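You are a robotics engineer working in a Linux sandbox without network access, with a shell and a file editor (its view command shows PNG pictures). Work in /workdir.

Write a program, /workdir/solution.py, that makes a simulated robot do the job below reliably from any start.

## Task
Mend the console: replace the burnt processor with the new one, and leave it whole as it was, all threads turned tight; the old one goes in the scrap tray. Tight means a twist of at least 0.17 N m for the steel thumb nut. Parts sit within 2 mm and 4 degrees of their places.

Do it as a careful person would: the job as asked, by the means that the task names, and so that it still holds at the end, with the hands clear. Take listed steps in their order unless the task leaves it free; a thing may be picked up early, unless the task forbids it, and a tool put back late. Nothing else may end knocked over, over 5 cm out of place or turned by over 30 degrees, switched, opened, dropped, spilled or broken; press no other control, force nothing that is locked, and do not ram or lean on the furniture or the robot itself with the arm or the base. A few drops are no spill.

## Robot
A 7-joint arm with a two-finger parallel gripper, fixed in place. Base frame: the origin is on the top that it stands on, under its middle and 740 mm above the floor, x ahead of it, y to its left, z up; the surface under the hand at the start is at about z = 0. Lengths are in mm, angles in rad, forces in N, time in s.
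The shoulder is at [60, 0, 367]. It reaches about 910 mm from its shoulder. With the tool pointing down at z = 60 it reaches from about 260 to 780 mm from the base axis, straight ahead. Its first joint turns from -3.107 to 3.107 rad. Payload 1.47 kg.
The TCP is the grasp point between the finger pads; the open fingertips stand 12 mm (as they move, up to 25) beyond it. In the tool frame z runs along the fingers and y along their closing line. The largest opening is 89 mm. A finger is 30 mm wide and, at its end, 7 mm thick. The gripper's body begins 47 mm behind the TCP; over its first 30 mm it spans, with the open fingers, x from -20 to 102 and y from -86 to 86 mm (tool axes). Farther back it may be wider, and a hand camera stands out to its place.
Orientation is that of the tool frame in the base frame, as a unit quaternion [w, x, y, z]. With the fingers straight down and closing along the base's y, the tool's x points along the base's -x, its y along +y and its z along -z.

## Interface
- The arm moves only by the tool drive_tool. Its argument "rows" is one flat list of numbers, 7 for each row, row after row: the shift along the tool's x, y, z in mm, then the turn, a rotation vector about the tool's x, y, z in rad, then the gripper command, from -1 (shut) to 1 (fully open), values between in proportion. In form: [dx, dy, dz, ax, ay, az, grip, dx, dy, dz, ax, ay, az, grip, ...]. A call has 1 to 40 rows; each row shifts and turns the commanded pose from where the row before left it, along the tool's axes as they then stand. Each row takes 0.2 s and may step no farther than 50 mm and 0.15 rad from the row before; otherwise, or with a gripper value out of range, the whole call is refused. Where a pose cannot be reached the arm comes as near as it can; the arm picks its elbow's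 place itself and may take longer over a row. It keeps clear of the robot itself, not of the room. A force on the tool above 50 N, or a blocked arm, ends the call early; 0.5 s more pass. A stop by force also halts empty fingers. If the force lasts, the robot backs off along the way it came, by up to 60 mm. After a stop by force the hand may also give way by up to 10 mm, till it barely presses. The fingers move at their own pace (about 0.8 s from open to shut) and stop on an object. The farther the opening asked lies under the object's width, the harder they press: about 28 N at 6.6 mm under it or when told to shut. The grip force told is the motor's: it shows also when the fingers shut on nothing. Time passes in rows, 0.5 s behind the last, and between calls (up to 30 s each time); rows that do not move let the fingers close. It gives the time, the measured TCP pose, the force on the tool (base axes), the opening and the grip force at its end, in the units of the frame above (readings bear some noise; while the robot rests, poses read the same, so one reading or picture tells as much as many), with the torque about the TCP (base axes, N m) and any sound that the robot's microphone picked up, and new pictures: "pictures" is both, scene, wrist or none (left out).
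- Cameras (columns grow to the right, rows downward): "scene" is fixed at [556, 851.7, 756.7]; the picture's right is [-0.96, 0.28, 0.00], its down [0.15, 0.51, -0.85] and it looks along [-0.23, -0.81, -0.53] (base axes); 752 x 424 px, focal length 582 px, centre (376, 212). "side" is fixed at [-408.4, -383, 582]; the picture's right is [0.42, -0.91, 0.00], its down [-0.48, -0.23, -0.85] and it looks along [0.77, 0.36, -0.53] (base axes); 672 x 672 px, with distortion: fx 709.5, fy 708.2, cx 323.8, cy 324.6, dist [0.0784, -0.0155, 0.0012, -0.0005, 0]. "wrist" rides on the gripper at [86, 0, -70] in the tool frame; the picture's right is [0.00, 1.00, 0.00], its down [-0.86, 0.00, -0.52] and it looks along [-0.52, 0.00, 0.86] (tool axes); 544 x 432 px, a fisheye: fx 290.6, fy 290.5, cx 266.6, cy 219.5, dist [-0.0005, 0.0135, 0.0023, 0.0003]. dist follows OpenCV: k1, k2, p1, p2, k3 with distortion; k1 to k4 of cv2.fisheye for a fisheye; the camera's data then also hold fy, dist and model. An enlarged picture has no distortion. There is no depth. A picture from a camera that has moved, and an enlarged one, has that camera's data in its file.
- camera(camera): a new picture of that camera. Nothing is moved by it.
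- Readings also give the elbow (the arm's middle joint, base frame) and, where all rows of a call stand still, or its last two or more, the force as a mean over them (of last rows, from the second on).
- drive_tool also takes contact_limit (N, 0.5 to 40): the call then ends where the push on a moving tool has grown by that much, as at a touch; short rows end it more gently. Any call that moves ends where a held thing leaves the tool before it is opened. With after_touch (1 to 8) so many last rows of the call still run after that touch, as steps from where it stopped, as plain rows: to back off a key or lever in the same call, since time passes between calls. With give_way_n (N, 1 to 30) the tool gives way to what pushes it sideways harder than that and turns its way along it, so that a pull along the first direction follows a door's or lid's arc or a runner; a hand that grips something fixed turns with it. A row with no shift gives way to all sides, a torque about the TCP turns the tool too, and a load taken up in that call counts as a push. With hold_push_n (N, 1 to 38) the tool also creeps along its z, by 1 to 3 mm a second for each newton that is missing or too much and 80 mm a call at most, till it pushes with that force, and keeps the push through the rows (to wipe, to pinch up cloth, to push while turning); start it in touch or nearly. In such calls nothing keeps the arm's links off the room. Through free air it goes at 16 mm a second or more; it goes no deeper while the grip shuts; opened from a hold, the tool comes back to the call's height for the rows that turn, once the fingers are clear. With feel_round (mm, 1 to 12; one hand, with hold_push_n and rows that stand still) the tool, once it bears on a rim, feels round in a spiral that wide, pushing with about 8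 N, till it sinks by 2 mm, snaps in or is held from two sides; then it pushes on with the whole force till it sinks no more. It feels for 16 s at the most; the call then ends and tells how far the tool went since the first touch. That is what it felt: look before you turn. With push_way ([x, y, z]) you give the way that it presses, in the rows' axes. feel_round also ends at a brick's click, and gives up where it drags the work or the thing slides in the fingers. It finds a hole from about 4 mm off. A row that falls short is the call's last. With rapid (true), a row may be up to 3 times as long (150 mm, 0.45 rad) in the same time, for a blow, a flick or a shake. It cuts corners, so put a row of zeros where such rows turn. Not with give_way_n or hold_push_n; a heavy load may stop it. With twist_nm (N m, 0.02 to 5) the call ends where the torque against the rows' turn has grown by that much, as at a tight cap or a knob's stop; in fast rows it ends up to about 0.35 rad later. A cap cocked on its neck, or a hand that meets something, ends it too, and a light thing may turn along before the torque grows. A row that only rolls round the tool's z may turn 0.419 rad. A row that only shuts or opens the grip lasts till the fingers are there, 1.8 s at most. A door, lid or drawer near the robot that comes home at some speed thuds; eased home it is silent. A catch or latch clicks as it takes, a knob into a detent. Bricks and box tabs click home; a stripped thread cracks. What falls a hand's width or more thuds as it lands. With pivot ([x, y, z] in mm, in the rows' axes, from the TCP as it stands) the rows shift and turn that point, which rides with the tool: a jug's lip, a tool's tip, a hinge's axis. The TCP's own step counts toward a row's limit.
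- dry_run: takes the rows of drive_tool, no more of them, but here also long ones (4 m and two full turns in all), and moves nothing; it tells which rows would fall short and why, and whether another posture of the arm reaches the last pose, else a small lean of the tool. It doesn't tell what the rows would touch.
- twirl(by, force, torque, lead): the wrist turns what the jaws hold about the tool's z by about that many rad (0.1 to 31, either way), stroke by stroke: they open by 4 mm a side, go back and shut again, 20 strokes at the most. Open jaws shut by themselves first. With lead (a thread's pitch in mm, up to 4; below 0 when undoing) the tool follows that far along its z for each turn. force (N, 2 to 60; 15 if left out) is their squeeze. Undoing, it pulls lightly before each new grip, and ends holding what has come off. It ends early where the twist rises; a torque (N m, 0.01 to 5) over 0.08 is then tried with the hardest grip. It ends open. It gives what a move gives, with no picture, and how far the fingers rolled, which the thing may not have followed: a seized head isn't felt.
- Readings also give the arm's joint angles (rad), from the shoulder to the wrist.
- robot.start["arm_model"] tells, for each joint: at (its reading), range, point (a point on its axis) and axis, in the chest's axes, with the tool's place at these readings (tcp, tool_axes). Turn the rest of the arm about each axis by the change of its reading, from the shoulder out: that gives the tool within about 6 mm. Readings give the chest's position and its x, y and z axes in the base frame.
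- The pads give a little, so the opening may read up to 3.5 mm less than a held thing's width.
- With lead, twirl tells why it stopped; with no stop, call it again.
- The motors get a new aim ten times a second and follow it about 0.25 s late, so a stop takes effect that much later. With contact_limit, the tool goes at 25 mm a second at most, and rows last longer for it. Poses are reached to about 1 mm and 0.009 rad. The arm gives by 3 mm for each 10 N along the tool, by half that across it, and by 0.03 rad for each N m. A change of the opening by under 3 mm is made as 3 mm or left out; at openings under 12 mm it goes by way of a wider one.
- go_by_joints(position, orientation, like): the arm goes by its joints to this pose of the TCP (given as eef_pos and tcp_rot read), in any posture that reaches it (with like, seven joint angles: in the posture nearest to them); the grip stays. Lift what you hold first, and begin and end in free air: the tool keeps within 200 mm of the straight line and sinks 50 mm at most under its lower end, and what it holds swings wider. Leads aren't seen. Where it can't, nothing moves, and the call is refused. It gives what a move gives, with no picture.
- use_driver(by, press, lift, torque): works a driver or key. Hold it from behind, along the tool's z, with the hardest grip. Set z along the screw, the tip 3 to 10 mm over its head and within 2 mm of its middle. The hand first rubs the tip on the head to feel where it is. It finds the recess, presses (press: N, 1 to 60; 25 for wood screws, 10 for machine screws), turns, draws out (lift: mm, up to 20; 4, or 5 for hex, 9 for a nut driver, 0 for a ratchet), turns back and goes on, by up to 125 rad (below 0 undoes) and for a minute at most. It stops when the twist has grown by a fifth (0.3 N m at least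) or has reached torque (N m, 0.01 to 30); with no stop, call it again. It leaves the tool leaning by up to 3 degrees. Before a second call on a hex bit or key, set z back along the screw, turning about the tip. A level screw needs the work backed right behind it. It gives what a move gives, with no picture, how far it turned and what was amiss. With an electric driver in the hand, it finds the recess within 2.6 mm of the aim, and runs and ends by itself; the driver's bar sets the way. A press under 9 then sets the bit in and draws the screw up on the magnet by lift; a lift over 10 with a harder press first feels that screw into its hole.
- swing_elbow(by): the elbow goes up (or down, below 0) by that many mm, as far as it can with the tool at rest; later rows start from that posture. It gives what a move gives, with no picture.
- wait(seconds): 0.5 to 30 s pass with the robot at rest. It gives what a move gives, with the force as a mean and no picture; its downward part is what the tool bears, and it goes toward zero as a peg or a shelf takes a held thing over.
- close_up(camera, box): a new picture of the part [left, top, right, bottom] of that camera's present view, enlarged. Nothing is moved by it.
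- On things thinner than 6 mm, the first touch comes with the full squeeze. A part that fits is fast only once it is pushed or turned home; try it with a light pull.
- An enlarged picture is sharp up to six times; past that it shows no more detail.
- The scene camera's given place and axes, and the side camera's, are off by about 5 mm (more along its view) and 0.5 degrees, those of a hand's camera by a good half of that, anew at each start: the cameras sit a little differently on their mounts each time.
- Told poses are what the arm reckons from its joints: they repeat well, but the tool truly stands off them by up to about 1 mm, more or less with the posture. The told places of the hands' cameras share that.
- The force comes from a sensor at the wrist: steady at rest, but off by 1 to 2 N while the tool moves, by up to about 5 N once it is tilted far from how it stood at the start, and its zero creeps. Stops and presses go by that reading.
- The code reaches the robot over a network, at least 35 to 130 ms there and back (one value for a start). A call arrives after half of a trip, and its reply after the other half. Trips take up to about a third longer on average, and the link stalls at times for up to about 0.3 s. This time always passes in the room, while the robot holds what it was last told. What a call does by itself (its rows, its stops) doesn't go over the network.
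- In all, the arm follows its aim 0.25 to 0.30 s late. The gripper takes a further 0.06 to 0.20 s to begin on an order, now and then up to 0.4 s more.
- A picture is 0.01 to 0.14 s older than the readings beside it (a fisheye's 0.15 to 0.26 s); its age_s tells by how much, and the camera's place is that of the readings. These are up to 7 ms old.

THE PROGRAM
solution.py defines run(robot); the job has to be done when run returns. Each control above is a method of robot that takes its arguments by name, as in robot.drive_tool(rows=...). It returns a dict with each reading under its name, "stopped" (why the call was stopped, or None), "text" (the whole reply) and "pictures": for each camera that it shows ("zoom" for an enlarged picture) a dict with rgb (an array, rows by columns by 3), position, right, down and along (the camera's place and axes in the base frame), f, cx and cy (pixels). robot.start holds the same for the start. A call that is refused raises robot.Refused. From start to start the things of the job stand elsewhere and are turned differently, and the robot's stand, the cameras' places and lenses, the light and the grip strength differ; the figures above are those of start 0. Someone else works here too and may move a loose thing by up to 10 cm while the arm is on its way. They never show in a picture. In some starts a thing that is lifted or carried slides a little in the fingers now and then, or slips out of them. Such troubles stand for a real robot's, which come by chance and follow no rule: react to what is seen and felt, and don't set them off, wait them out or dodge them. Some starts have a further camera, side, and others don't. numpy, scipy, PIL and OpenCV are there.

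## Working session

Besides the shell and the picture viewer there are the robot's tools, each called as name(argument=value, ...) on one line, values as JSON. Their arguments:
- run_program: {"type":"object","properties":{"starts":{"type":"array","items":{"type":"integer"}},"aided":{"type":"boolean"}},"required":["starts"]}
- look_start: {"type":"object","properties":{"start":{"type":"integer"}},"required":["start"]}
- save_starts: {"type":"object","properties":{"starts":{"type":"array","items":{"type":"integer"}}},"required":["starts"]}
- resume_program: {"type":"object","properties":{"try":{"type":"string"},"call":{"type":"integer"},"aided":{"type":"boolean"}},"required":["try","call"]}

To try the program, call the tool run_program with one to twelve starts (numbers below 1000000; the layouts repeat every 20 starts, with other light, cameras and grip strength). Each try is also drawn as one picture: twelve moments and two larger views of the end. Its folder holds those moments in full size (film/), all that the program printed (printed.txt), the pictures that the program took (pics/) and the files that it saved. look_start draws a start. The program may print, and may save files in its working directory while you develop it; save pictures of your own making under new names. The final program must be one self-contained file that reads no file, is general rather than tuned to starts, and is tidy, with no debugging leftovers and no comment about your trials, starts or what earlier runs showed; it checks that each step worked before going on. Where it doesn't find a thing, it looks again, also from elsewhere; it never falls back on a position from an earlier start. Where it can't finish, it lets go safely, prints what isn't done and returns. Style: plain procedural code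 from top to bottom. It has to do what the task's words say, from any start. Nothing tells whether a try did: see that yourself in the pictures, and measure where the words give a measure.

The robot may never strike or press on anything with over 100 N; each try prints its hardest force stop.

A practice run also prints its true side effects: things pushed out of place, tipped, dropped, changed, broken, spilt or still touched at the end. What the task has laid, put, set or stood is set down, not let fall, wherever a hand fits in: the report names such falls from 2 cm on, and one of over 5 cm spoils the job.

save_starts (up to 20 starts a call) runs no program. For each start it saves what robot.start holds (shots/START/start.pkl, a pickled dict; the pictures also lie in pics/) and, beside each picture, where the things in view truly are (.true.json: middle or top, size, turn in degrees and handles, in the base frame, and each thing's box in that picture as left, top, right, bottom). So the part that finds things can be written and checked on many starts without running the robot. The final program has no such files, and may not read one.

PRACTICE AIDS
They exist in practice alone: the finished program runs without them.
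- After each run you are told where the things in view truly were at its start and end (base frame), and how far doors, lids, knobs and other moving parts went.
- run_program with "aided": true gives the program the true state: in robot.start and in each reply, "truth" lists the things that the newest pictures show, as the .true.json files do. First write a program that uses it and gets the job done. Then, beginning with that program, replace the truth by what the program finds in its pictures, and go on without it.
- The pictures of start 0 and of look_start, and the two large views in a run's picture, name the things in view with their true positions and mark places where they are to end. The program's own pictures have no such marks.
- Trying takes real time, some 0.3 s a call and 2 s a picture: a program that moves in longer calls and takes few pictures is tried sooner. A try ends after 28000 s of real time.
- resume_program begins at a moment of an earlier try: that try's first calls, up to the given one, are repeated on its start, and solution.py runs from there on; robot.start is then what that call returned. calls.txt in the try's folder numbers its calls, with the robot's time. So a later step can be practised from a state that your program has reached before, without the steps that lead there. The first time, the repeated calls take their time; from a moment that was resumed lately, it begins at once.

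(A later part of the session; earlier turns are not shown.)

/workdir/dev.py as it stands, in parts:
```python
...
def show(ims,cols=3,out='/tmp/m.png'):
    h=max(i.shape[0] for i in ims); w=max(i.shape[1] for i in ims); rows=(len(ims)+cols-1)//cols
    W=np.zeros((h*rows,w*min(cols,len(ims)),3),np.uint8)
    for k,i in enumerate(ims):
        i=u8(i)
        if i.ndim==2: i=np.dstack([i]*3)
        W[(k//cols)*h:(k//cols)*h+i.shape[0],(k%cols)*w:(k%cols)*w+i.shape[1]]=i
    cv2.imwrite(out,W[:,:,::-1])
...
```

```bash
cd /workdir && cat src/g_handle.py src/h_job.py; cat build.py dbg.py dev.py
```

```text
# ---------------------------------------------------------------- taking and putting

def offset_from_seat(name, T):
    """How far a part at T is off its seat: sideways, upward, and in angle."""
    shape = THINGS[name]
    off = np.linalg.inv(place_of("console") @ shape["seat"]) @ T
    turn = wrap(yaw_of(off), 2 * np.pi if shape["keyed"] else shape["period"]) if shape["period"] else 0.0
    return np.linalg.norm(off[:2, 3]), off[2, 3], max(abs(turn), tilt_of(off))


def sight_on_seat(robot, name):
    """Looks for a part on its seat, or a little over it; gives its pose or None."""
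    shape = THINGS[name]
    seat = place_of("console") @ shape["seat"]
    view = look_at(robot, shape, seat)
    spread = (0.2, 0.2, 3, 0.005, 0.005, 0.005) if name in NUTS else (1, 1, 2, 0.02, 0.02, 0.02)
    T = best_fit(view, shape, [raised(seat, up) for up in (0, 3, 6)], spread, covers_for(name))
    return T if T is not None and offset_from_seat(name, T)[0] < 3 else None


def locate(robot, name):
    """Goes over a thing and measures where it is now, wherever it has got to."""
    for _ in range(6):
        guess = place_of(name)
        heading = heading_of(grasps(name, guess)[0]) if "hold" in THINGS[name] else yaw_of(place_of("console"))
        travel(robot, viewpoint(guess[:3, 3], heading, TRAVEL_HEIGHT), TRAVEL_HEIGHT)
        if name in STATE["seated"]:
            if not track_console(robot):
                continue
            T = sight_on_seat(robot, name)
            if T is not None:
                return T
            STATE["seated"].remove(name)
            STATE["places"][name] = guess
        T = sight(robot, name, guess, 25)
        if T is None:
            T = spot_in(robot, look_wide(robot), name, guess[:3, 3])
        STATE["places"][name] = search(robot, name) if T is None else T
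        if T is not None and distance(T, guess) < 20:
            return T
    raise Stuck(f"the {name} could not be located")


def crowded(tool, opening, name):
    """Whether the hand, coming down to this pose, would meet a known thing other than the named one."""
    boxes = np.vstack([hand_boxes(opening), [[30, 104, -30, 30, -120, -47], [-40, 36, -86, 86, -120, -47]]])
    points = np.vstack([apply(T, shape["edges"][:, :3]) for shape, T in others(name)])
    local = apply(np.linalg.inv(tool), np.vstack([points - [0, 0, down] for down in (0, 15, 30)]))[:, None]
    return ((local > boxes[:, 0::2] - 1) & (local < boxes[:, 1::2] + 1)).all(2).any()


def seat_pose(name, in_hand):
    """The tool's pose when a part, held in this way, is on its seat."""
    shape, console = THINGS[name], place_of("console")
    seat = console @ shape["seat"]
    if name in NUTS:
        tool = hand_pose(seat[:3, 3], yaw_of(console))
        return pose(-tool[:3, :3] @ in_hand[:3, 3]) @ tool
    tool = seat @ np.linalg.inv(in_hand)
    if not shape["keyed"] and abs(roll_of(tool)) > 2.2:
        tool = seat @ pose([0, 0, 0], np.pi) @ np.linalg.inv(in_hand)
    return tool


def suits_seat(name, in_hand):
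    """Whether a part held in this way can go onto its seat with the hand upright and the fingers clear of the studs."""
    tool = seat_pose(name, in_hand)
    return -in_hand[2, 2] > np.cos(0.15) and abs(wrap(heading_of(tool) - yaw_of(place_of("console")), np.pi)) < 0.3


def grasps(name, T):
    """The tool poses in which the hand may take a part at T, the best first."""
    shape, options = THINGS[name], []
    tip = tip_length(shape["width"])
    for turn in np.arange(0, 2 * np.pi - 0.01, shape["period"] or np.pi / 6):
        heading = (yaw_of(T) if shape["period"] else yaw_of(place_of("console"))) + turn
        for lean in (0, 0.25, 0.4, 0.5, 0.6, 0.7, 0.85):
            over = shape["hold"] + 15 * np.sin(lean) - tip * (1 - np.cos(lean))
            tool = hand_pose([*T[:2, 3], max(T[2, 3], 0.4) + over], heading, lean)
            if in_reach(tool):
                break
        in_hand = np.linalg.inv(tool) @ T
        roll = max(abs(roll_of(tool)), abs(roll_of(seat_pose(name, in_hand))) if suits_seat(name, in_hand) else 2.8)
        cost = roll + 0.1 * abs(wrap(turn)) + 3 * lean + 5 * (abs(roll_of(tool)) > 2.7) + 20 * (not in_reach(tool))
        options.append((cost + 10 * crowded(tool, shape["width"] + GAP, name), tool))
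    return [tool for _, tool in sorted(options, key=lambda option: option[0])]


def reach_for(robot, name):
    """Brings the open fingers down round a part; gives the part's pose."""
    blocked = 0
    while blocked < 4:
        STATE["opening"] = THINGS[name]["width"] + (GAP if blocked < 2 else GAP / 2)
        T = locate(robot, name)
        options = grasps(name, T)
        tool = options[0] if name in STATE["seated"] else options[blocked % 2]
        travel(robot, raised(tool, TRAVEL_HEIGHT - tool[2, 3]), TRAVEL_HEIGHT)
        if drive(robot, [raised(tool, 20)], 5, contact_limit=5):
            line_up(robot, raised(tool, 20))
            if lower(robot, STATE["tool"][2, 3] - tool[2, 3], 4) < 1.5:
                return T
        blocked += 1
        rise(robot, TRAVEL_HEIGHT)
    raise Stuck(f"the fingers could not get round the {name}")


def holding():
    """Whether the part is still in the fingers; if it is not, it is noted as lying below them."""
    name = STATE["held"]
    if name is not None and abs(STATE["width"] - THINGS[name]["width"]) > 5:
        T = place_of(name)
        STATE["places"][name], STATE["held"] = pose([*T[:2, 3], 0], yaw_of(T)), None
    return STATE["held"] is not None


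def measure_held(robot, spread=(0.3, 0.3, 3)):
    """Measures how the part sits in the fingers, in which it may have slid down; tells whether it is there."""
    if not holding():
        return False
    name = STATE["held"]
    shape = THINGS[name]
    view, guess = look_at(robot, shape, place_of(name)), STATE["tool"] @ STATE["as_gripped"]
    tilt = 0.005 if name in NUTS else 0.03
    T, share = fit_pose(view, shape, guess, (*spread, tilt, tilt, 0.02))
    if share < 0.8:
        slid = [pose([0, 0, -down]) @ STATE["tool"] @ motion([x, 0, 0]) @ STATE["as_gripped"]
                for x in (0, -4, 4) for down in (-3, 2, 6)]
        T = best_fit(view, shape, [T, *slid], (2, 2, 3, tilt, tilt, 0.02), ())
    if T is not None:
        STATE["in_hand"] = np.linalg.inv(STATE["tool"]) @ T
    return holding()


def lift(robot, name, T):
    """Raises the gripped part, which was at T, clear of everything; tells whether it came along."""
    STATE["seated"].discard(name)
    STATE["places"][name], STATE["held"] = T, name
    STATE["in_hand"] = STATE["as_gripped"] = np.linalg.inv(STATE["tool"]) @ T
    measure_held(robot, (2, 2, 0.2))
    STATE["as_gripped"] = STATE["in_hand"]
    for limit in (6, 10, 15):
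        if not holding() or lower(robot, STATE["tool"][2, 3] - TRAVEL_HEIGHT, limit, 5) > -2:
            break
    if holding() and STATE["tool"][2, 3] > TRAVEL_HEIGHT - 3:
        return True
    let_go(robot, THINGS[name]["width"])
    STATE["places"][name] = T
    if offset_from_seat(name, T)[0] < 3:
        STATE["seated"].add(name)
    return False


def pick(robot, name):
    T = reach_for(robot, name)
    set_fingers(robot, 0)
    return lift(robot, name, T)


def let_go(robot, width):
    if STATE["held"] is not None:
        STATE["places"][STATE["held"]] = place_of(STATE["held"])
    STATE["held"] = None
    set_fingers(robot, width + 10)
    lower(robot, STATE["tool"][2, 3] - TRAVEL_HEIGHT, 6, 5)


def carry_over(robot, tool):
    """Carries the held part to above a tool pose; tells whether it got there with the part."""
    return travel(robot, raised(tool, TRAVEL_HEIGHT - tool[2, 3]), TRAVEL_HEIGHT) & holding()


def set_down(robot, T):
    """Lowers the held part to T until it bears, and lets it go; tells whether it did."""
    if not measure_held(robot):
        return False
    tool = T @ np.linalg.inv(STATE["in_hand"])
    if carry_over(robot, tool) and drive(robot, [raised(tool, 12)], 5, contact_limit=4):
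        if lower(robot, 16, 3, 2) < 4 + 10 and holding():
            let_go(robot, THINGS[STATE["held"]]["width"])
            return True
    holding()
    rise(robot, TRAVEL_HEIGHT)
    return False


def cells_near(points, radius):
    """The cells of the bench's map within the radius of the points' hull."""
    cells = np.round((apply(np.linalg.inv(STATE["map_frame"]), points)[:, :2] + MAP_HALF) / MAP_STEP).astype(np.int32)
    mask = cv2.fillConvexPoly(np.zeros(STATE["bench"].shape, np.uint8), cv2.convexHull(cells), 1)
    return cv2.distanceTransform(1 - mask, cv2.DIST_L2, 3) * MAP_STEP <= radius


def free_place(name, shunned):
    """The nearest free place on the bench for the held part, or None."""
    shape, frame = THINGS[name], STATE["map_frame"]
    free = STATE["bench"].copy()
    for other, T in others(name):
        free &= ~cells_near(apply(T, other["edges"][:, :3]), 6)
    room = np.ones([2 * int(half / MAP_STEP) + 1 for half in shape["half"][::-1]], np.uint8)
    free = cv2.erode(free.astype(np.uint8), room, borderValue=0)
    spots = grid_points(frame, (MAP_HALF, MAP_HALF), MAP_STEP, 0)[::3, ::3][free[::3, ::3] > 0]
    lean = lean_of(STATE["aim"])
    for spot in sorted(spots, key=lambda spot: np.linalg.norm(spot - frame[:3, 3])):
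        T = pose(spot, yaw_of(frame))
        if not 270 + 300 * lean < polar(spot)[0] < 680 or any(distance(T, bad) < 45 for bad in shunned):
            continue
        turns = [T @ pose([0, 0, 0], turn) for turn in np.arange(0, 2 * np.pi - 0.01, shape["period"] or np.pi / 12)]
        for T in sorted(turns, key=lambda T: abs(wrap(heading_of(T @ np.linalg.inv(STATE["in_hand"])) - yaw_of(frame)))):
            tool = T @ np.linalg.inv(STATE["in_hand"])
            if name == "new processor" and abs(roll_of(hand_pose(spot, yaw_of(T)))) > 2.2:
                continue
            if abs(roll_of(tool)) < 2.4 and not crowded(tool, shape["width"] + 2 * GAP, name):
                return T
    return None


def park(robot, name):
    """Sets the held part down on a bare place of the bench; tells whether it did."""
    shunned = []
    while holding() and len(shunned) < 8:
        T = free_place(name, shunned)
        if T is None:
            break
        shunned.append(T)
        if carry_over(robot, T @ np.linalg.inv(STATE["in_hand"])):
            bare, seen = bench_in(look_wide(robot))
            taken = cells_near(apply(T, THINGS[name]["edges"][:, :3]), 12) & seen & ~bare
            if taken.sum() < 8 and set_down(robot, T):
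                return True
    if holding():
        raise Stuck(f"there was no free place for the {name}")
    return False


def put_in_tray(robot, name):
    """Sets the held part down in the middle of the tray; tells whether it did."""
    for attempt in range(4):
        tray = levelled(locate(robot, "tray"))
        turns = [pose([*tray[:2, 3], 4], yaw_of(tray) + k * np.pi / 2) for k in range(4)]
        tools = [T @ np.linalg.inv(STATE["in_hand"]) for T in turns]
        costs = [abs(roll_of(tool) + 0.5) + 10 * crowded(tool, 54, name) for tool in tools]
        if not holding() or set_down(robot, turns[np.argsort(costs)[attempt % 2]]):
            return attempt
    raise Stuck(f"the {name} could not be set down in the tray")


def put_on_seat(robot, name):
    """Fits the held part onto its studs or into its socket, and lets it go there; tells whether it did."""
    shape = THINGS[name]
    rest = 7.0 if name in NUTS else 1.5
    for _ in range(5):
        if not carry_over(robot, seat_pose(name, STATE["in_hand"])) or not track_console(robot) or not measure_held(robot):
            if not holding():
                return False
            continue
        if not suits_seat(name, STATE["in_hand"]):
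            break
        if drive(robot, [raised(seat_pose(name, STATE["in_hand"]), shape["entry"] + 6)], 5, contact_limit=4):
            if track_console(robot) and measure_held(robot):
                line_up(robot, raised(seat_pose(name, STATE["in_hand"]), shape["entry"] + 3))
                for feel in (2, 4, 0):
                    lower(robot, offset_from_seat(name, place_of(name))[1] + 3, 4, 2)
                    if not holding() or offset_from_seat(name, place_of(name))[1] < rest or not feel:
                        break
                    stand(robot, 4, hold_push_n=8, feel_round=feel)
                if holding() and offset_from_seat(name, place_of(name))[1] < rest:
                    if shape["keyed"]:
                        stand(robot, 8, hold_push_n=15)
                    let_go(robot, shape["width"])
                    return True
        if not holding():
            let_go(robot, shape["width"])
            return False
        lower(robot, STATE["tool"][2, 3] - TRAVEL_HEIGHT, 10, 5)
    park(robot, name)
    return False

# ---------------------------------------------------------------- the steps of the job

def twirl(robot, by, torque):
    """Turns the nut between the fingers along its thread; gives the reply's text."""
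    reply = note(robot.twirl(by=by, lead=0.8 * np.sign(by), force=25, torque=torque))
    STATE["aim"], STATE["opening"] = STATE["tool"], STATE["width"]
    return reply["text"]


def unscrew(robot, name):
    """Turns a nut off its stud and lifts it; tells whether it is in the hand."""
    for _ in range(8):
        T = reach_for(robot, name)
        if name not in STATE["seated"]:
            set_fingers(robot, 0)
            return lift(robot, name, T)
        in_hand = np.linalg.inv(STATE["tool"]) @ T
        if "come off" in twirl(robot, -31, 0.6):
            set_fingers(robot, 0)
            return lift(robot, name, STATE["tool"] @ in_hand)
    raise Stuck(f"the {name} did not come off")


def on_bench(T):
    return abs(T[2, 3]) < 3 and tilt_of(T) < 0.1


def take_off(robot, name):
    """Takes a part off the console and leaves it on the bench."""
    for _ in range(6):
        if unscrew(robot, name) if name in NUTS and name in STATE["seated"] else pick(robot, name):
            park(robot, name)
        if name not in STATE["seated"] and on_bench(locate(robot, name)):
            return
    raise Stuck(f"the {name} could not be taken off")


def in_tray(T):
    off = np.linalg.inv(levelled(place_of("tray"))) @ T
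    return np.abs(off[:2, 3]).max() < 24 and T[2, 3] < 9


def scrap(robot, name):
    """Brings a part into the scrap tray, unless it lies there."""
    for _ in range(6):
        if name not in STATE["seated"]:
            locate(robot, "tray")
            if in_tray(locate(robot, name)):
                return
        if pick(robot, name):
            put_in_tray(robot, name)
    raise Stuck(f"the {name} did not get into the tray")


def sits_right(robot, name):
    """Looks whether a part is on its seat; a nut may still be high on its thread."""
    STATE["seated"].add(name)
    T = locate(robot, name)
    aside, over, turn = offset_from_seat(name, T)
    if aside < 1.8 and over < (8 if name in NUTS else 1.8) and turn < 0.06:
        STATE["seated"].add(name)
        return True
    STATE["seated"].discard(name)
    STATE["places"][name] = T
    return False


def put_on(robot, name):
    """Brings a part from where it lies onto its seat."""
    for _ in range(8):
        if pick(robot, name):
            if not suits_seat(name, STATE["in_hand"]):
                park(robot, name)
            elif put_on_seat(robot, name) and sits_right(robot, name):
                return
    raise Stuck(f"the {name} could not be fitted")


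def tighten(robot, name):
    """Turns a nut down until it is tight on the fan."""
    for _ in range(8):
        reach_for(robot, name)
        if name not in STATE["seated"]:
            let_go(robot, THINGS[name]["width"])
            put_on(robot, name)
        elif "rose to the torque" in twirl(robot, 31, TIGHTENING_TORQUE):
            if offset_from_seat(name, locate(robot, name))[1] < 1.5:
                return
    raise Stuck(f"the {name} did not get tight")


def screw_on(robot, name):
    put_on(robot, name)
    tighten(robot, name)


def get_ready(robot):
    """Finds the console and everything else that the job needs."""
    STATE["places"]["console"] = find_console(robot)
    STATE["seated"] = {"fan", "heat sink", "burnt processor", *NUTS}
    STATE["places"].update({name: place_of(name) for name in STATE["seated"]})
    calibrate(robot)
    survey(robot)


def withdraw(robot):
    """Sets down what is still held and takes the hand clear."""
    try:
        if holding():
            rise(robot, TRAVEL_HEIGHT)
            park(robot, STATE["held"])
    except Stuck:
        lower(robot, STATE["tool"][2, 3] - 20, 3)
        let_go(robot, STATE["width"])
    rise(robot, 250)


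def run(robot):
    note(robot.start)
    lens = make_view(robot.start["pictures"]["wrist"], True)
    STATE.update(aim=STATE["tool"], opening=FULL_OPENING, lens=lens, mount=np.linalg.inv(STATE["tool"]) @ lens["told"],
                 mount_error=np.eye(4), places={}, seated=set(), held=None)
    steps = [(take_off, "first nut"), (take_off, "second nut"), (take_off, "fan"), (take_off, "heat sink"),
             (scrap, "burnt processor"), (put_on, "new processor"), (put_on, "heat sink"), (put_on, "fan"),
             (screw_on, "first nut"), (screw_on, "second nut"), (tighten, "first nut"), (scrap, "burnt processor")]
    try:
        get_ready(robot)
        while steps:
            step, name = steps[0]
            step(robot, name)
            steps.pop(0)
        print("The console is mended, and the burnt processor is in the scrap tray.")
    except (Stuck, robot.Refused) as trouble:
        print(f"Stopped: {trouble}. Not done:", ", ".join(f"{step.__name__.replace('_', ' ')} {name}" for step, name in steps))
    withdraw(robot)
import glob,sys
s='\n'.join(open(f).read().rstrip('\n')+'\n\n' for f in sorted(glob.glob('/workdir/src/*.py'))).rstrip('\n')+'\n'
if len(sys.argv)>1: s+=open('/workdir/dbg.py').read()
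for f in sys.argv[2:]: s+=open(f).read()
open('/workdir/solution.py','w').write(s); compile(s,'solution.py','exec'); print(len(s.split('\n')),'lines')


# ======== development logging (not part of the final program)
import time as _time, traceback as _tb
_LOG = open("log.txt", "w"); _D = dict(depth=0, t=0.0, n=0, truth={})
def _f(x):
    if isinstance(x, np.ndarray) and x.shape == (4, 4):
        if x[2, 2] < -0.3: return f"H({x[0,3]:.1f},{x[1,3]:.1f},{x[2,3]:.1f} h{np.degrees(heading_of(x)):.1f} l{np.degrees(lean_of(x)):.1f})"
        return f"P({x[0,3]:.1f},{x[1,3]:.1f},{x[2,3]:.1f} y{np.degrees(yaw_of(x)):.1f} t{np.degrees(tilt_of(x)):.1f})"
    if isinstance(x, np.ndarray): return str(np.round(x, 1).tolist()) if x.size < 8 else "arr"
    if isinstance(x, (float, np.floating)): return f"{x:.2f}"
    if isinstance(x, dict): return ""
    if isinstance(x, (list, tuple)): return "[" + " ".join(_f(y) for y in x[:6]) + "]" if len(x) < 7 else f"[{len(x)}]"
    if isinstance(x, (str, int, bool, np.bool_)) or x is None: return str(x)[:40]
    return ""
def _log(s): _LOG.write(f"{_D['n']:4d} {_D['t']:6.1f} " + "." * _D["depth"] + s + "\n"); _LOG.flush()
def _wrap(name, head=False, extra=None):
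    fn = globals()[name]
    def w(*a, **k):
        sig = " ".join(s for s in map(_f, a[:3]) if s)
        if head: _log(f"> {name} {sig}")
        _D["depth"] += 1
        try: r = fn(*a, **k)
        finally: _D["depth"] -= 1
        _log(f"< {name} {sig} = {_f(r)} {extra(r, *a) if extra else ''}")
        return r
    w.__name__ = name
    globals()[name] = w
_TN = {"fan": "cooling fan", "first nut": "steel thumb nut", "second nut": "steel thumb nut", "console": "open console", "tray": "scrap tray"}
def _tr(name): return " ".join(f"T{t.get('centre', t.get('top'))}y{t['yaw']}t{t.get('tilt')}" for t in _D["truth"].get(_TN.get(name, name), []))
for _n in ("find_console", "survey", "take_off", "scrap", "put_on", "tighten", "pick", "unscrew", "park", "put_in_tray", "put_on_seat", "search", "withdraw"): _wrap(_n, True)
_wrap("calibrate", True, lambda r, *a: f"{np.round(STATE['mount_error'][:3,3],2)} {np.round(Rotation.from_matrix(STATE['mount_error'][:3,:3]).as_rotvec()*1000,1)} {_f(place_of('console'))} {_tr('fan')}")
for _n in ("locate", "sight_on_seat"): _wrap(_n, False, lambda r, robot, name: f"q{_D.get('q')} " + _tr(name))
_wrap("sight", False, lambda r, robot, name, *a: f"q{_D.get('q')}")
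for _n in ("spot_in", "free_place", "sits_right", "lift", "set_down", "reach_for"): _wrap(_n)
_wrap("measure_held", False, lambda r, *a: f"{np.round(STATE['in_hand'][:3,3],2)} {np.round(Rotation.from_matrix(STATE['in_hand'][:3,:3]@np.diag([1,-1,-1])).as_rotvec()*1000)} w{STATE['width']} q{_D.get('q')}")
_wrap("line_up", False, lambda r, robot, T: f"err {np.round(STATE['tool'][:3,3]-T[:3,3],2)} {np.round(Rotation.from_matrix(STATE['tool'][:3,:3]@T[:3,:3].T).as_rotvec()*1000)}")
_wrap("lower", False, lambda r, *a: f"{_f(STATE['tool'])} F{_D['F']} " + (_f(offset_from_seat(STATE['held'], place_of(STATE['held']))) if STATE['held'] else ""))
_ag, _lw = agreement, look_at
def agreement(*a):
    q = _ag(*a); _D["q"] = (_D.get("q") or [])[-5:] + [round(float(q), 2)]; return q
def look_at(*a, **k): _D["q"] = []; return _lw(*a, **k)
class _Robot:
    def __init__(s, r): s.r = r; s.start = r.start; s.Refused = r.Refused
    def __getattr__(s, name):
        def call(**k):
            _D["n"] += 1
            try: r = getattr(s.r, name)(**k)
            except s.Refused as e: _log(f"REFUSED {name} {e}"); raise
            _D["t"] = r.get("time", _D["t"]); _D["F"] = r.get("ft_force", _D.get("F"))
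            if r.get("truth"):
                for t in r["truth"]: _D["truth"][t["name"]] = [u for u in r["truth"] if u["name"] == t["name"]]
            skip = ("time", "eef_pos", "tcp_rot", "ft_", "mean force", "grip_w", "grasp_f", "joint", "elbow", "chest", "stops so far", "taken", "picture")
            ex = [l.replace("the force on the tool changed by as much as was asked; the commanded pose now lies on the row's line as far as the tool got", "touch")[:230] for l in r["text"].split("\n") if l and not l.startswith(skip)]
            if name in ("twirl", "go_by_joints", "swing_elbow", "dry_run") or (name == "drive_tool" and (ex or "hold_push_n" in k)):
                _log(f"! {name} {({a: b for a, b in k.items() if a in ('by', 'feel_round', 'hold_push_n', 'contact_limit')})} {r.get('eef_pos')} w{r.get('grip_width')} F{r.get('ft_force')} j{np.round(r.get('joint angles', [0]*7), 1)[[2,6]]} " + " | ".join(ex))
            return r
        return call
_run = run
def run(robot):
    try: _run(_Robot(robot))
    except Exception: _log(_tb.format_exc()); print(_tb.format_exc()[-600:])
    if "bench" in STATE: cv2.imwrite("bench.png", STATE["bench"].astype(np.uint8)[::-1] * 255)
    print("t", _D["t"], "calls", _D["n"])
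import glob,json,time,pickle,sys
for _f in sorted(glob.glob('/workdir/src/[a-h]_*.py')): exec(compile(open(_f).read(),_f,'exec'))
STATE['mount_error']=np.eye(4)
def load(path,w=88.7):
    p=json.load(open(path[:-4]+'.json'))
    for k in('position','right','down','along'): p[k]=np.array(p[k],float)
    p['rgb']=cv2.imread(path)[:,:,::-1].copy()
    hand=p.get('model')=='fisheye' or (p['rgb'].shape[1]==544)
    v=make_view(p,hand); v['path']=path
    v['hand']=[]
    if hand:
        v['tool']=v['told']@np.linalg.inv(MOUNT); v['hand']=[(hand_boxes(w),v['tool'])]
    return v
_s=np.sin(np.radians(31.2)); _c=np.cos(np.radians(31.2))
MOUNT=np.array([[0,-_c,-_s,86.2],[1,0,0,0],[0,-_s,_c,-69.8],[0,0,0,1.]])
def truth(s):
    th={}
    for f in sorted(glob.glob(f'/workdir/shots/{s%20}/pics/*.true.json')):
        for t in json.load(open(f))['things']:
            if 'centre' in t or 'top' in t: th.setdefault(t['name'],t)
    return th
def true_console(s):
    f=truth(s)['cooling fan']; return pose([*f['centre'][:2],0],np.radians(f['yaw']+180))
def u8(x): return np.clip(x,0,255).astype(np.uint8)
def show(ims,cols=3,out='/tmp/m.png'):
    h=max(i.shape[0] for i in ims); w=max(i.shape[1] for i in ims); rows=(len(ims)+cols-1)//cols
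    W=np.zeros((h*rows,w*min(cols,len(ims)),3),np.uint8)
    for k,i in enumerate(ims):
        i=u8(i)
        if i.ndim==2: i=np.dstack([i]*3)
        W[(k//cols)*h:(k//cols)*h+i.shape[0],(k%cols)*w:(k%cols)*w+i.shape[1]]=i
    cv2.imwrite(out,W[:,:,::-1])
def gridview(v,T,half,step,z,tick=10):
    im=top_view(v,T,half,step,z)[0][::-1].copy()
    for x in range(-int(half[0]//tick)*tick,int(half[0])+1,tick):
        for y in range(-int(half[1]//tick)*tick,int(half[1]//tick)*tick+1,tick):
            c=(int(round((x+half[0])/step)),im.shape[0]-1-int(round((y+half[1])/step)))
            cv2.drawMarker(im,c,(255,0,0) if x and y else (255,255,0),cv2.MARKER_CROSS,5)
    return im
def pic(run,n,w=88.7): return load(glob.glob(f'/workdir/runs/{run}*/pics/{n:03d}_[zw]*.png')[0],w)

def draw(v,items,k=1.5,reach=0.8,crop=None):
    im=cv2.resize(u8(v['rgb']),None,fx=k,fy=k,interpolation=cv2.INTER_CUBIC)
    for it in items:
        sh,T=it[:2]; cov=it[2] if len(it)>2 else ()
        m=match_edges(v,sh,T,reach,cov); at=project(v,apply(T,sh['edges'][m['index'],:3]))
        g=np.full(len(at),9.); g[m['found']]=np.abs(edge_gaps(m,sh,T))
        for p,e,s in zip(at,g,m['per_mm']):
            cv2.circle(im,tuple(int(x) for x in ((p+.5)*k-.5)*16),16,(0,255,255) if e<max(.9,.5*s) else (255,0,255),-1,cv2.LINE_AA,4)
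    return im if crop is None else im[int(crop[1]*k):int(crop[3]*k),int(crop[0]*k):int(crop[2]*k)]
def handmask(v,k=1):
    h,w=v['rgb'].shape[:2]; u,vv=np.meshgrid(np.arange(0,w,2),np.arange(0,h,2))
    T=camera_pose(v); P=apply(T,np.stack([(u-v['cx'])/v['f'],(vv-v['cy'])/v['f'],np.ones(u.shape)],-1).reshape(-1,3)*400)
    m=cv2.resize(behind(v,P,v['hand']).reshape(u.shape).astype(np.uint8),(w,h)); im=cv2.convertScaleAbs(v['rgb'],alpha=1.6,beta=20)
    im[cv2.morphologyEx(m,cv2.MORPH_GRADIENT,np.ones((2,2)))>0]=(255,0,0); return im
```

```bash
cd /workdir && ls runs | tail -8 && ls runs/009_start6 && grep -v "< sight console\|< locate\|< sight_on" runs/009_start6/log.txt | awk '$2>900' | cut -c1-220
```

```text
008_start5
008_start6
008_start8
008_start9
009_start0
009_start18
009_start6
009_start8
bench.png
calls.txt
film
film.png
log.txt
pics
printed.txt
solution.py
 382  901.3 ....< sight fan P(527.1,362.5,0.0 y45.0 t0.0) = P(527.2,362.4,0.0 y45.0 t0.0) q[1.0, 1.0, 1.0]
 393  916.7 ...< line_up H(527.2,362.4,45.9 h45.0 l0.0) = None err [0.71 0.11 0.1 ] [0. 4. 2.]
 394  918.6 ...< lower 20.10 4 = -0.10 H(527.8,362.4,25.8 h45.1 l-0.3) F[0.2, 0.0, 0.2] 
 394  918.6 ..< reach_for fan = P(527.2,362.4,0.0 y45.0 t0.0) 
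 397  921.5 ...< measure_held [2 2 0.20] = True [-0.69  0.7  25.98] [-1.  4. -0.] w50.0 q[0.98]
 398  926.6 ...< lower -103.90 6 = -1.30 H(527.7,362.3,128.7 h45.1 l-0.2) F[0.3, -0.1, -0.4] [207.07 47.74 0.00]
 398  926.6 ..< lift fan P(527.2,362.4,0.0 y45.0 t0.0) = True 
 398  926.6 .< pick fan = True 
 398  926.6 .> put_on_seat fan
 403  931.4 ..< measure_held  = True [-0.42  0.84 26.  ] [ 1.  4. -1.] w50.0 q[0.98]
 408  936.0 ..< measure_held  = True [-0.47  0.55 26.05] [-3.  3. -1.] w50.0 q[0.99]
 417  945.9 ..< line_up H(674.8,216.5,100.0 h45.0 l-0.2) = None err [ 0.01 -0.09  0.3 ] [ 4.  3. -6.]
 418  949.0 ...! drive_tool {'contact_limit': 4} [675.3, 216.3, 80.9] w50.0 F[0.1, 0.5, 0.5] j[ 0.2 -0.3] stopped in row 12: the force on the tool changed by as much as was asked; the commanded pose now lies on the row's
 418  949.0 ..< lower 22.29 4 = 2.89 H(675.3,216.3,80.9 h44.7 l-0.2) F[0.1, 0.5, 0.5] [0.45 -0.10 0.01]
 420  952.8 ..< lower -49.20 6 = 0.30 H(674.9,217.0,130.3 h44.7 l-0.2) F[0.1, -0.1, 0.1] 
 420  952.8 .< put_on_seat fan = True 
 425  956.5 .< sits_right fan = True 
 425  956.5 < put_on fan = None 
 425  956.5 > put_on first nut
 425  956.5 .> pick first nut
 428  960.3 ....< sight first nut P(585.9,305.8,-0.0 y45.2 t0.0) = P(586.1,305.9,-0.0 y45.2 t0.0) q[0.88, 0.86, 0.88]
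 439  975.6 ...< line_up H(586.1,305.9,48.4 h45.1 l0.0) = None err [0.32 0.11 0.4 ] [5. 4. 1.]
 440  977.5 ...< lower 20.40 4 = -0.40 H(586.0,305.6,28.0 h45.2 l0.0) F[0.4, -0.1, 0.2] 
 440  977.5 ..< reach_for first nut = P(586.1,305.9,-0.0 y45.2 t0.0) 
 443  979.8 ...< measure_held [2 2 0.20] = True [-0.04  0.4  28.07] [-3.  2. -3.] w23.9 q[0.9]
 444  984.9 ...< lower -101.90 6 = 1.40 H(586.2,305.4,131.4 h45.0 l-0.1) F[0.1, 0.0, 0.2] [137.26 33.30 0.00]
 444  984.9 ..< lift first nut P(586.1,305.9,-0.0 y45.2 t0.0) = True 
 444  984.9 .< pick first nut = True 
 444  984.9 .> put_on_seat first nut
 449  989.3 ..< measure_held  = True [ 0.    0.85 28.32] [-1.  2. -3.] w23.9 q[0.86]
 454  993.3 ..< measure_held  = True [ 0.    0.77 28.05] [-2.  1. -3.] w23.9 q[0.85]
 456  995.5 ..< line_up H(713.8,255.6,114.1 h45.0 l0.0) = None err [0.04 0.26 0.96] [ 0. -6.  2.]
 457  997.3 ...! drive_tool {'contact_limit': 4} [713.6, 255.9, 108.1] w23.9 F[0.3, -0.2, -0.1] j[ 0.2 -0.3] stopped in row 6: the force on the tool changed by as much as was asked; the commanded pose now lies on the row
 457  997.3 ..< lower 19.96 4 = 12.96 H(713.6,255.9,108.1 h45.2 l0.2) F[0.3, -0.2, -0.1] [0.25 9.96 0.01]
 458 1003.7 ..! drive_tool {'hold_push_n': 8, 'feel_round': 2} [712.0, 255.1, 102.1] w23.9 F[-2.4, -0.9, 1.2] j[ 0.2 -0.3] the tool went since the first touch: [-1.2, -0.3, -0.2] | stopped in row 4: it sank and bears aga
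 459 1004.8 ...! drive_tool {'contact_limit': 4} [712.0, 255.1, 102.1] w23.9 F[-0.4, -0.2, 0.2] j[ 0.2 -0.3] stopped in row 3: the force on the tool changed by as much as was asked; the commanded pose now lies on the row
 459 1004.8 ..< lower 6.97 4 = 6.97 H(712.0,255.1,102.1 h45.7 l1.2) F[-0.4, -0.2, 0.2] [1.16 3.97 0.03]
 461 1008.0 ..< lower -28.10 6 = 0.70 H(713.2,254.5,130.7 h45.7 l1.3) F[0.3, 0.0, -0.1] 
 461 1008.0 .< put_on_seat first nut = True 
 466 1012.4 .< sits_right first nut = True 
 466 1012.4 < put_on first nut = None 
 466 1012.4 > tighten first nut
 482 1029.7 ..< line_up H(713.2,255.2,122.7 h45.3 l0.0) = None err [ 0.26  0.52 -0.73] [ 7.  3. -3.]
 483 1031.4 ..< lower 19.27 4 = 0.27 H(713.5,256.0,103.0 h45.0 l0.2) F[0.2, -0.2, 0.2] 
 483 1031.4 .< reach_for first nut = P(713.2,255.2,74.7 y45.3 t0.1) 
 484 1096.7 .! twirl {'by': 31} [712.7, 255.6, 100.3] w36.0 F[0.4, -0.3, 0.0] j[-0.4  2.7] fingers rolled: 19.024 | strokes: 7
 497 1114.9 ..< line_up H(713.6,255.3,120.4 h45.3 l0.0) = None err [-0.28 -0.07 -0.41] [6. 0. 1.]
 498 1116.5 ..< lower 19.59 4 = 0.39 H(713.8,255.7,100.8 h45.4 l0.2) F[0.4, -0.3, 0.3] 
 498 1116.5 .< reach_for first nut = P(713.6,255.3,72.4 y45.3 t0.1) 
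 499 1181.5 .! twirl {'by': 31} [712.9, 256.1, 98.9] w37.7 F[0.5, -0.2, 0.2] j[-0.4  2.8] fingers rolled: 19.024 | strokes: 7
 510 1197.4 ..< line_up H(713.3,255.5,118.2 h45.3 l0.0) = None err [-0.27  0.14  0.18] [ 1. -2. -5.]
 511 1199.3 ..< lower 20.18 4 = -0.12 H(712.9,255.9,98.1 h45.0 l0.1) F[0.4, -0.3, 0.2] 
 511 1199.3 .< reach_for first nut = P(713.3,255.5,70.2 y45.3 t0.1) 
 512 1227.6 .! twirl {'by': 31} [713.1, 256.5, 97.4] w37.2 F[0.5, -0.5, 0.1] j[-0.2  1.7] fingers rolled: 5.568 | strokes: 4 | stopped: the twist at the wrist rose to the torque asked for
 517 1234.2 < tighten first nut = None 
 517 1234.2 > put_on second nut
 517 1234.2 .> pick second nut
 520 1237.6 ....< sight second nut P(623.2,341.4,-0.0 y45.5 t0.0) = P(623.5,341.2,-0.0 y45.5 t0.0) q[0.87, 0.87, 0.86]
 531 1252.9 ...< line_up H(623.5,341.2,48.4 h45.3 l0.0) = None err [-0.07 -0.54  0.3 ] [ 1. -2. -5.]
 532 1254.8 ...< lower 20.30 4 = -0.20 H(623.1,340.4,28.2 h45.0 l0.1) F[0.5, -0.5, 0.2] 
 532 1254.8 ..< reach_for second nut = P(623.5,341.2,-0.0 y45.5 t0.0) 
 535 1257.2 ...< measure_held [2 2 0.20] = True [ 0.77  0.81 27.98] [-6.  4. -9.] w24.4 q[0.9]
 536 1262.2 ...< lower -101.90 6 = 1.50 H(624.2,341.0,131.5 h45.0 l-0.1) F[0.4, -0.4, 0.0] [165.46 33.53 0.00]
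 536 1262.2 ..< lift second nut P(623.5,341.2,-0.0 y45.5 t0.0) = True 
 536 1262.2 .< pick second nut = True 
 536 1262.2 .> put_on_seat second nut
 541 1266.9 ..< measure_held  = True [ 0.81  0.95 28.04] [-5.  4. -9.] w24.4 q[0.9]
 546 1270.8 ..< measure_held  = True [ 0.79  0.52 27.94] [-7.  4. -9.] w24.4 q[0.89]
 550 1275.2 ..< line_up H(633.5,175.9,114.0 h45.3 l0.0) = None err [ 0.15 -0.15  0.21] [-2. -1. -0.]
 551 1277.5 ...! drive_tool {'contact_limit': 4} [633.4, 175.4, 102.1] w24.4 F[0.6, -0.4, 0.5] j[ 0.2 -0.4] stopped in row 8: the force on the tool changed by as much as was asked; the commanded pose now lies on the row'
 551 1277.5 ..< lower 19.21 4 = 7.11 H(633.4,175.4,102.1 h45.3 l0.0) F[0.6, -0.4, 0.5] [0.47 4.11 0.01]
 553 1280.6 ..< lower -27.90 6 = -0.20 H(633.4,175.4,129.8 h45.3 l0.0) F[0.6, -0.3, -0.1] 
 553 1280.6 .< put_on_seat second nut = True 
 558 1284.4 .< sits_right second nut = True 
 558 1284.4 < put_on second nut = None 
 558 1284.4 > tighten second nut
 574 1301.2 ..< line_up H(634.8,175.8,122.9 h45.3 l0.0) = None err [ 0.14  0.13 -0.08] [ 0.  0. -0.]
 575 1302.8 ..< lower 19.92 4 = -0.38 H(635.4,176.1,102.5 h45.3 l0.0) F[0.5, -0.3, 0.1] 
 575 1302.8 .< reach_for second nut = P(634.8,175.8,74.9 y45.3 t0.1) 
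 576 1367.9 .! twirl {'by': 31} [634.8, 176.6, 101.3] w37.2 F[0.7, -0.2, 0.2] j[-0.5  2.9] fingers rolled: 19.373 | strokes: 7
 589 1386.3 ..< line_up H(634.6,175.8,120.3 h45.3 l0.0) = None err [ 0.    0.3  -0.04] [ 2.  1. -3.]
 590 1388.0 ..< lower 19.96 4 = -0.04 H(634.7,176.2,100.3 h45.1 l0.0) F[0.3, -0.6, 0.0] 
 590 1388.0 .< reach_for second nut = P(634.6,175.8,72.3 y45.3 t0.0) 
 591 1418.3 .! twirl {'by': 31} [634.3, 175.9, 99.9] w36.4 F[0.5, -0.4, 0.0] j[-0.3  1.6] fingers rolled: 5.061 | strokes: 4 | stopped: it turns too hard, or the strokes slip, at about 0.21 N m
 600 1430.2 ..< line_up H(634.6,175.6,119.8 h45.3 l0.0) = None err [-0.01  0.16 -0.19] [-2. -1. -2.]
 601 1431.9 ..< lower 19.81 4 = 0.01 H(634.5,175.8,99.8 h45.2 l-0.0) F[0.3, -0.3, 0.3] 
 601 1431.9 .< reach_for second nut = P(634.6,175.6,71.8 y45.3 t0.0) 
 602 1460.9 .! twirl {'by': 31} [633.8, 176.6, 100.2] w37.2 F[0.3, -0.3, 0.2] j[0.  0.2] fingers rolled: 3.718 | strokes: 4 | stopped: the twist at the wrist rose to the torque asked for
 607 1465.8 < tighten second nut = None 
 607 1465.8 > tighten first nut
 616 1476.1 ..< line_up H(713.2,255.0,117.4 h45.3 l0.0) = None err [-0.03 -0.03 -0.01] [ 1.  3. -3.]
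 617 1477.8 ..< lower 19.99 4 = 0.09 H(713.6,255.1,97.5 h45.2 l-0.1) F[0.4, -0.5, 0.2] 
 617 1477.8 .< reach_for first nut = P(713.2,255.0,69.4 y45.3 t0.0) 
 618 1489.9 .! twirl {'by': 31} [712.9, 255.5, 97.3] w36.4 F[0.2, -0.6, 0.6] j[ 0.1 -0.3] fingers rolled: 0.017 | strokes: 2 | stopped: the twist at the wrist rose to the torque asked for
 623 1494.4 < tighten first nut = None 
 623 1494.4 > scrap burnt processor
 626 1498.3 ..< sight tray P(452.9,107.3,-0.0 y49.5 t0.0) = P(452.6,107.2,-0.0 y49.5 t0.0) q[1.0, 1.0, 1.0]
 629 1500.9 ..< sight burnt processor P(452.0,107.6,4.0 y49.0 t0.0) = P(452.0,107.6,4.0 y49.0 t0.0) q[0.47, 0.46, 0.47, 0.49, 0.99, 0.99]
 629 1500.9 < scrap burnt processor = None 
 629 1500.9 > withdraw 
 630 1503.5 < withdraw  = None 
```

```bash
cd /workdir && for s in 0 8 18; do echo == $s; grep -v "< sight \|< sight_on" runs/009_start$s/log.txt | grep "free_place\|park\|take_off\|calibrate\|survey" | cut -c1-160; done
```

```text
== 0
   3   15.9 > calibrate 
  15   36.0 < calibrate  = None [-1.21 -2.25 -1.2 ] [-0.2  1.4  0.1] P(320.9,-136.4,0.0 y44.9 t0.0) T[321.0, -137.0, 62.0]y-135.0t0
  15   36.0 > survey 
  28   58.0 < survey  = None 
  28   58.0 > take_off first nut
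  73  278.8 .> park first nut
  73  278.8 ..< free_place first nut [] = P(442.1,-15.8,0.0 y44.9 t0.0) 
  83  299.6 .< park first nut = True 
  86  302.0 < take_off first nut = None 
  86  302.0 > take_off second nut
 134  520.0 .> park second nut
 134  520.0 ..< free_place second nut [] = P(486.5,-60.5,0.0 y44.9 t0.0) 
 144  541.0 .< park second nut = True 
 147  543.4 < take_off second nut = None 
 147  543.4 > take_off fan
 168  568.5 .> park fan
 168  568.5 ..< free_place fan [] = P(302.4,137.2,0.0 y44.9 t0.0) 
 171  573.6 ..< free_place fan [P(302.4,137.2,0.0 y44.9 t0.0)] = P(334.3,169.0,0.0 y44.9 t0.0) 
 174  576.3 ..< free_place fan [P(302.4,137.2,0.0 y44.9 t0.0) P(334.3,169.0,0.0 y44.9 t0.0)] = P(277.1,175.5,0.0 y44.9 t0.0) 
 182  583.9 .< park fan = False 
 185  586.2 < take_off fan = None 
 185  586.2 > take_off heat sink
 203  612.7 .> park heat sink
 203  612.7 ..< free_place heat sink [] = None 
 203  612.7 .> park heat sink
 203  612.7 ..< free_place heat sink [] = None 
== 8
   3   16.5 > calibrate 
  15   34.7 < calibrate  = None [ 0.41 -1.37 -4.21] [ 0.2 -2.7 -7.7] P(249.8,-137.0,0.0 y45.1 t0.0) T[250.0, -137.0, 62.0]y-135.0t0
  15   34.7 > survey 
  28   59.8 < survey  = None 
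  28   59.8 > take_off first nut
  73  276.4 .> park first nut
  73  276.4 ..< free_place first nut [] = P(345.1,-3.2,0.0 y45.1 t0.0) 
  83  298.8 .< park first nut = True 
  86  301.2 < take_off first nut = None 
  86  301.2 > take_off second nut
 136  534.9 .> park second nut
 136  534.9 ..< free_place second nut [] = P(396.0,-41.3,0.0 y45.1 t0.0) 
 146  558.0 .< park second nut = True 
 149  560.4 < take_off second nut = None 
 149  560.4 > take_off fan
 169  585.7 .> park fan
 169  585.7 ..< free_place fan [] = P(268.5,174.9,0.0 y45.1 t0.0) 
 172  591.9 ..< free_place fan [P(268.5,174.9,0.0 y45.1 t0.0)] = P(230.2,213.0,0.0 y45.1 t0.0) 
 175  594.9 ..< free_place fan [P(268.5,174.9,0.0 y45.1 t0.0) P(230.2,213.0,0.0 y45.1 t0.0)] = P(192.0,238.4,0.0 y45.1 t0.0) 
 178  597.8 ..< free_place fan [P(268.5,174.9,0.0 y45.1 t0.0) P(230.2,213.0,0.0 y45.1 t0.0) P(192.0,238.4,0.0 y45.1 t0.0)] = None 
 178  597.8 .> park fan
 178  597.8 ..< free_place fan [] = P(268.5,174.9,0.0 y45.1 t0.0) 
 181  601.4 ..< free_place fan [P(268.5,174.9,0.0 y45.1 t0.0)] = P(230.2,213.0,0.0 y45.1 t0.0) 
 184  604.4 ..< free_place fan [P(268.5,174.9,0.0 y45.1 t0.0) P(230.2,213.0,0.0 y45.1 t0.0)] = P(192.0,238.4,0.0 y45.1 t0.0) 
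 194  623.0 .< park fan = True 
== 18
   3   18.0 > calibrate 
  15   38.9 < calibrate  = None [ 0.29  4.54 -0.26] [ 0.1 -0.  -5. ] P(274.8,80.4,0.0 y90.1 t0.0) T[274.0, 80.0, 62.0]y-90.0t0
  15   38.9 > survey 
  28   63.9 < survey  = None 
  28   63.9 > take_off first nut
  76  292.6 .> park first nut
  76  292.6 ..< free_place first nut [] = P(274.4,251.4,0.0 y90.1 t0.0) 
  86  314.4 .< park first nut = True 
  89  316.9 < take_off first nut = None 
  89  316.9 > take_off second nut
 138  553.1 .> park second nut
 138  553.1 ..< free_place second nut [] = P(337.4,251.5,0.0 y90.1 t0.0) 
 148  576.3 .< park second nut = True 
 151  578.7 < take_off second nut = None 
 151  578.7 > take_off fan
 169  601.7 .> park fan
 169  601.7 ..< free_place fan [] = P(67.3,287.0,0.0 y90.1 t0.0) 
 172  607.5 ..< free_place fan [P(67.3,287.0,0.0 y90.1 t0.0)] = P(22.3,286.9,0.0 y90.1 t0.0) 
 175  610.5 ..< free_place fan [P(67.3,287.0,0.0 y90.1 t0.0) P(22.3,286.9,0.0 y90.1 t0.0)] = P(-22.7,286.8,0.0 y90.1 t0.0) 
 178  613.5 ..< free_place fan [P(67.3,287.0,0.0 y90.1 t0.0) P(22.3,286.9,0.0 y90.1 t0.0) P(-22.7,286.8,0.0 y90.1 t0.0)] = None 
 178  613.5 .> park fan
 178  613.5 ..< free_place fan [] = P(67.3,287.0,0.0 y90.1 t0.0) 
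 181  616.9 ..< free_place fan [P(67.3,287.0,0.0 y90.1 t0.0)] = P(22.3,286.9,0.0 y90.1 t0.0) 
 184  620.0 ..< free_place fan [P(67.3,287.0,0.0 y90.1 t0.0) P(22.3,286.9,0.0 y90.1 t0.0)] = P(-22.7,286.8,0.0 y90.1 t0.0) 
 187  623.0 ..< free_place fan [P(67.3,287.0,0.0 y90.1 t0.0) P(22.3,286.9,0.0 y90.1 t0.0) P(-22.7,286.8,0.0 y90.1 t0.0)] = None 
```

```bash
cd /workdir && cat > /tmp/a.py <<'E'
exec(open('/workdir/dev.py').read())
ims=[]
for s in (0,8,18,6):
    b=cv2.imread(f'runs/009_start{s}/bench.png')
    ims.append(cv2.resize(b,None,fx=2,fy=2,interpolation=cv2.INTER_NEAREST))
show(ims,2)
E
python3 /tmp/a.py; ls runs/009_start0/pics | grep png | tr '\n' ' '; echo; tail -40 runs/009_start0/log.txt | cut -c1-220
```

```text
000_scene.png 000_side.png 000_wrist.png 004_zoom.png 008_zoom.png 012_zoom.png 016_zoom.png 019_zoom.png 023_wrist.png 025_zoom.png 029_wrist.png 031_zoom.png 035_wrist.png 039_zoom.png 041_zoom.png 057_zoom.png 059_zoom.png 070_zoom.png 072_zoom.png 087_zoom.png 091_wrist.png 093_zoom.png 102_zoom.png 105_zoom.png 108_zoom.png 125_zoom.png 127_zoom.png 137_zoom.png 139_zoom.png 153_zoom.png 157_wrist.png 159_zoom.png 167_zoom.png 171_zoom.png 173_zoom.png 188_zoom.png 193_wrist.png 196_wrist.png 199_wrist.png 201_zoom.png 207_zoom.png 210_zoom.png 212_zoom.png 225_zoom.png 
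 152  548.6 ...< locate fan = P(319.8,-136.5,55.3 y45.1 t0.1) q[0.98, 0.98, 0.98] T[320.0, -137.0, 62.0]y-135.0t0
 163  561.2 ...< line_up H(319.8,-136.5,100.8 h45.1 l0.0) = None err [ 0.23  0.21 -0.61] [ 4. -0. -2.]
 164  562.9 ...< lower 19.39 4 = -0.01 H(319.5,-136.2,80.8 h45.0 l0.2) F[-0.5, 0.1, -0.6] 
 164  562.9 ..< reach_for fan = P(319.8,-136.5,55.3 y45.1 t0.1) 
 167  565.7 ...< measure_held [2 2 0.20] = True [-0.13 -0.95 25.55] [18. -6.  2.] w50.0 q[0.92]
 168  568.5 ...< lower -49.00 6 = 0.00 H(319.2,-135.8,130.0 h45.0 l0.3) F[-0.5, 0.1, -0.8] [2.21 49.34 0.02]
 168  568.5 ..< lift fan P(319.8,-136.5,55.3 y45.1 t0.1) = True 
 168  568.5 .< pick fan = True 
 168  568.5 .> park fan
 168  568.5 ..< free_place fan [] = P(302.4,137.2,0.0 y44.9 t0.0) 
 171  573.6 ..< free_place fan [P(302.4,137.2,0.0 y44.9 t0.0)] = P(334.3,169.0,0.0 y44.9 t0.0) 
 174  576.3 ..< free_place fan [P(302.4,137.2,0.0 y44.9 t0.0) P(334.3,169.0,0.0 y44.9 t0.0)] = P(277.1,175.5,0.0 y44.9 t0.0) 
 179  580.3 ...< measure_held  = True [-0.35 -1.06 25.51] [20. -5.  3.] w50.0 q[0.96]
 181  583.0 ...! drive_tool {'contact_limit': 4} [276.4, 175.4, 112.3] w9.5 F[-0.8, -0.1, -0.3] j[ 0.4 -0.1] heard: thud | stopped in row 4: the held thing left the tool; the commanded pose is now the measured one
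 182  583.9 ..< set_down P(277.1,175.5,0.0 y44.9 t0.0) = False 
 182  583.9 .< park fan = False 
 185  586.2 ..< sight fan P(275.9,175.7,0.0 y44.9 t0.0) = P(289.7,189.4,-0.0 y45.0 t0.0) q[0.21, 1.0, 0.41, 0.46, 1.0, 1.0]
 185  586.2 .< locate fan = P(289.7,189.4,-0.0 y45.0 t0.0) q[0.21, 1.0, 0.41, 0.46, 1.0, 1.0] T[290.0, 188.0, 8.0]y-135.0t0
 185  586.2 < take_off fan = None 
 185  586.2 > take_off heat sink
 185  586.2 .> pick heat sink
 188  593.0 ....< sight console P(320.2,-136.5,0.1 y44.9 t0.0) = P(320.1,-136.5,-0.0 y44.9 t0.1) q[0.89]
 190  594.3 ....< sight_on_seat heat sink = P(320.0,-136.2,29.4 y45.2 t0.1) q[1.0, 1.0, 0.7] T[320.0, -137.0, 48.0]y-135.0t0
 190  594.3 ...< locate heat sink = P(320.0,-136.2,29.4 y45.2 t0.1) q[1.0, 1.0, 0.7] T[320.0, -137.0, 48.0]y-135.0t0
 198  604.6 ...< line_up H(320.0,-136.2,80.4 h45.2 l0.0) = None err [-0.27 -0.08 -0.11] [ 3. -1. -3.]
 199  606.2 ...< lower 19.89 4 = 0.09 H(320.0,-136.6,60.5 h45.0 l0.1) F[-0.7, -0.1, -0.1] 
 199  606.2 ..< reach_for heat sink = P(320.0,-136.2,29.4 y45.2 t0.1) 
 202  609.1 ...< measure_held [2 2 0.20] = True [ 0.16 -0.76 31.17] [ 4. -1. -1.] w52.0 q[0.93]
 203  612.7 ...< lower -69.50 6 = 0.60 H(319.8,-136.6,130.6 h45.0 l0.1) F[-0.5, -0.2, -1.1] [0.90 70.45 0.01]
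 203  612.7 ..< lift heat sink P(320.0,-136.2,29.4 y45.2 t0.1) = True 
 203  612.7 .< pick heat sink = True 
 203  612.7 .> park heat sink
 203  612.7 ..< free_place heat sink [] = None 
 203  612.7 > withdraw 
 203  612.7 .> park heat sink
 203  612.7 ..< free_place heat sink [] = None 
 204  617.0 ..! drive_tool {'contact_limit': 3} [319.5, -136.8, 65.8] w52.0 F[-0.4, -0.1, -0.8] j[-0.1 -1.5] stopped in row 18: the force on the tool changed by as much as was asked; the commanded pose now lies on the ro
 204  617.0 .< lower 110.60 3 = 45.80 H(319.5,-136.8,65.8 h45.0 l0.1) F[-0.4, -0.1, -0.8] [1.03 5.65 0.01]
 206  621.4 .< lower -64.20 6 = -0.80 H(319.4,-136.3,129.2 h45.0 l0.1) F[-0.4, 0.0, -0.2] 
 207  623.0 < withdraw  = None 
```

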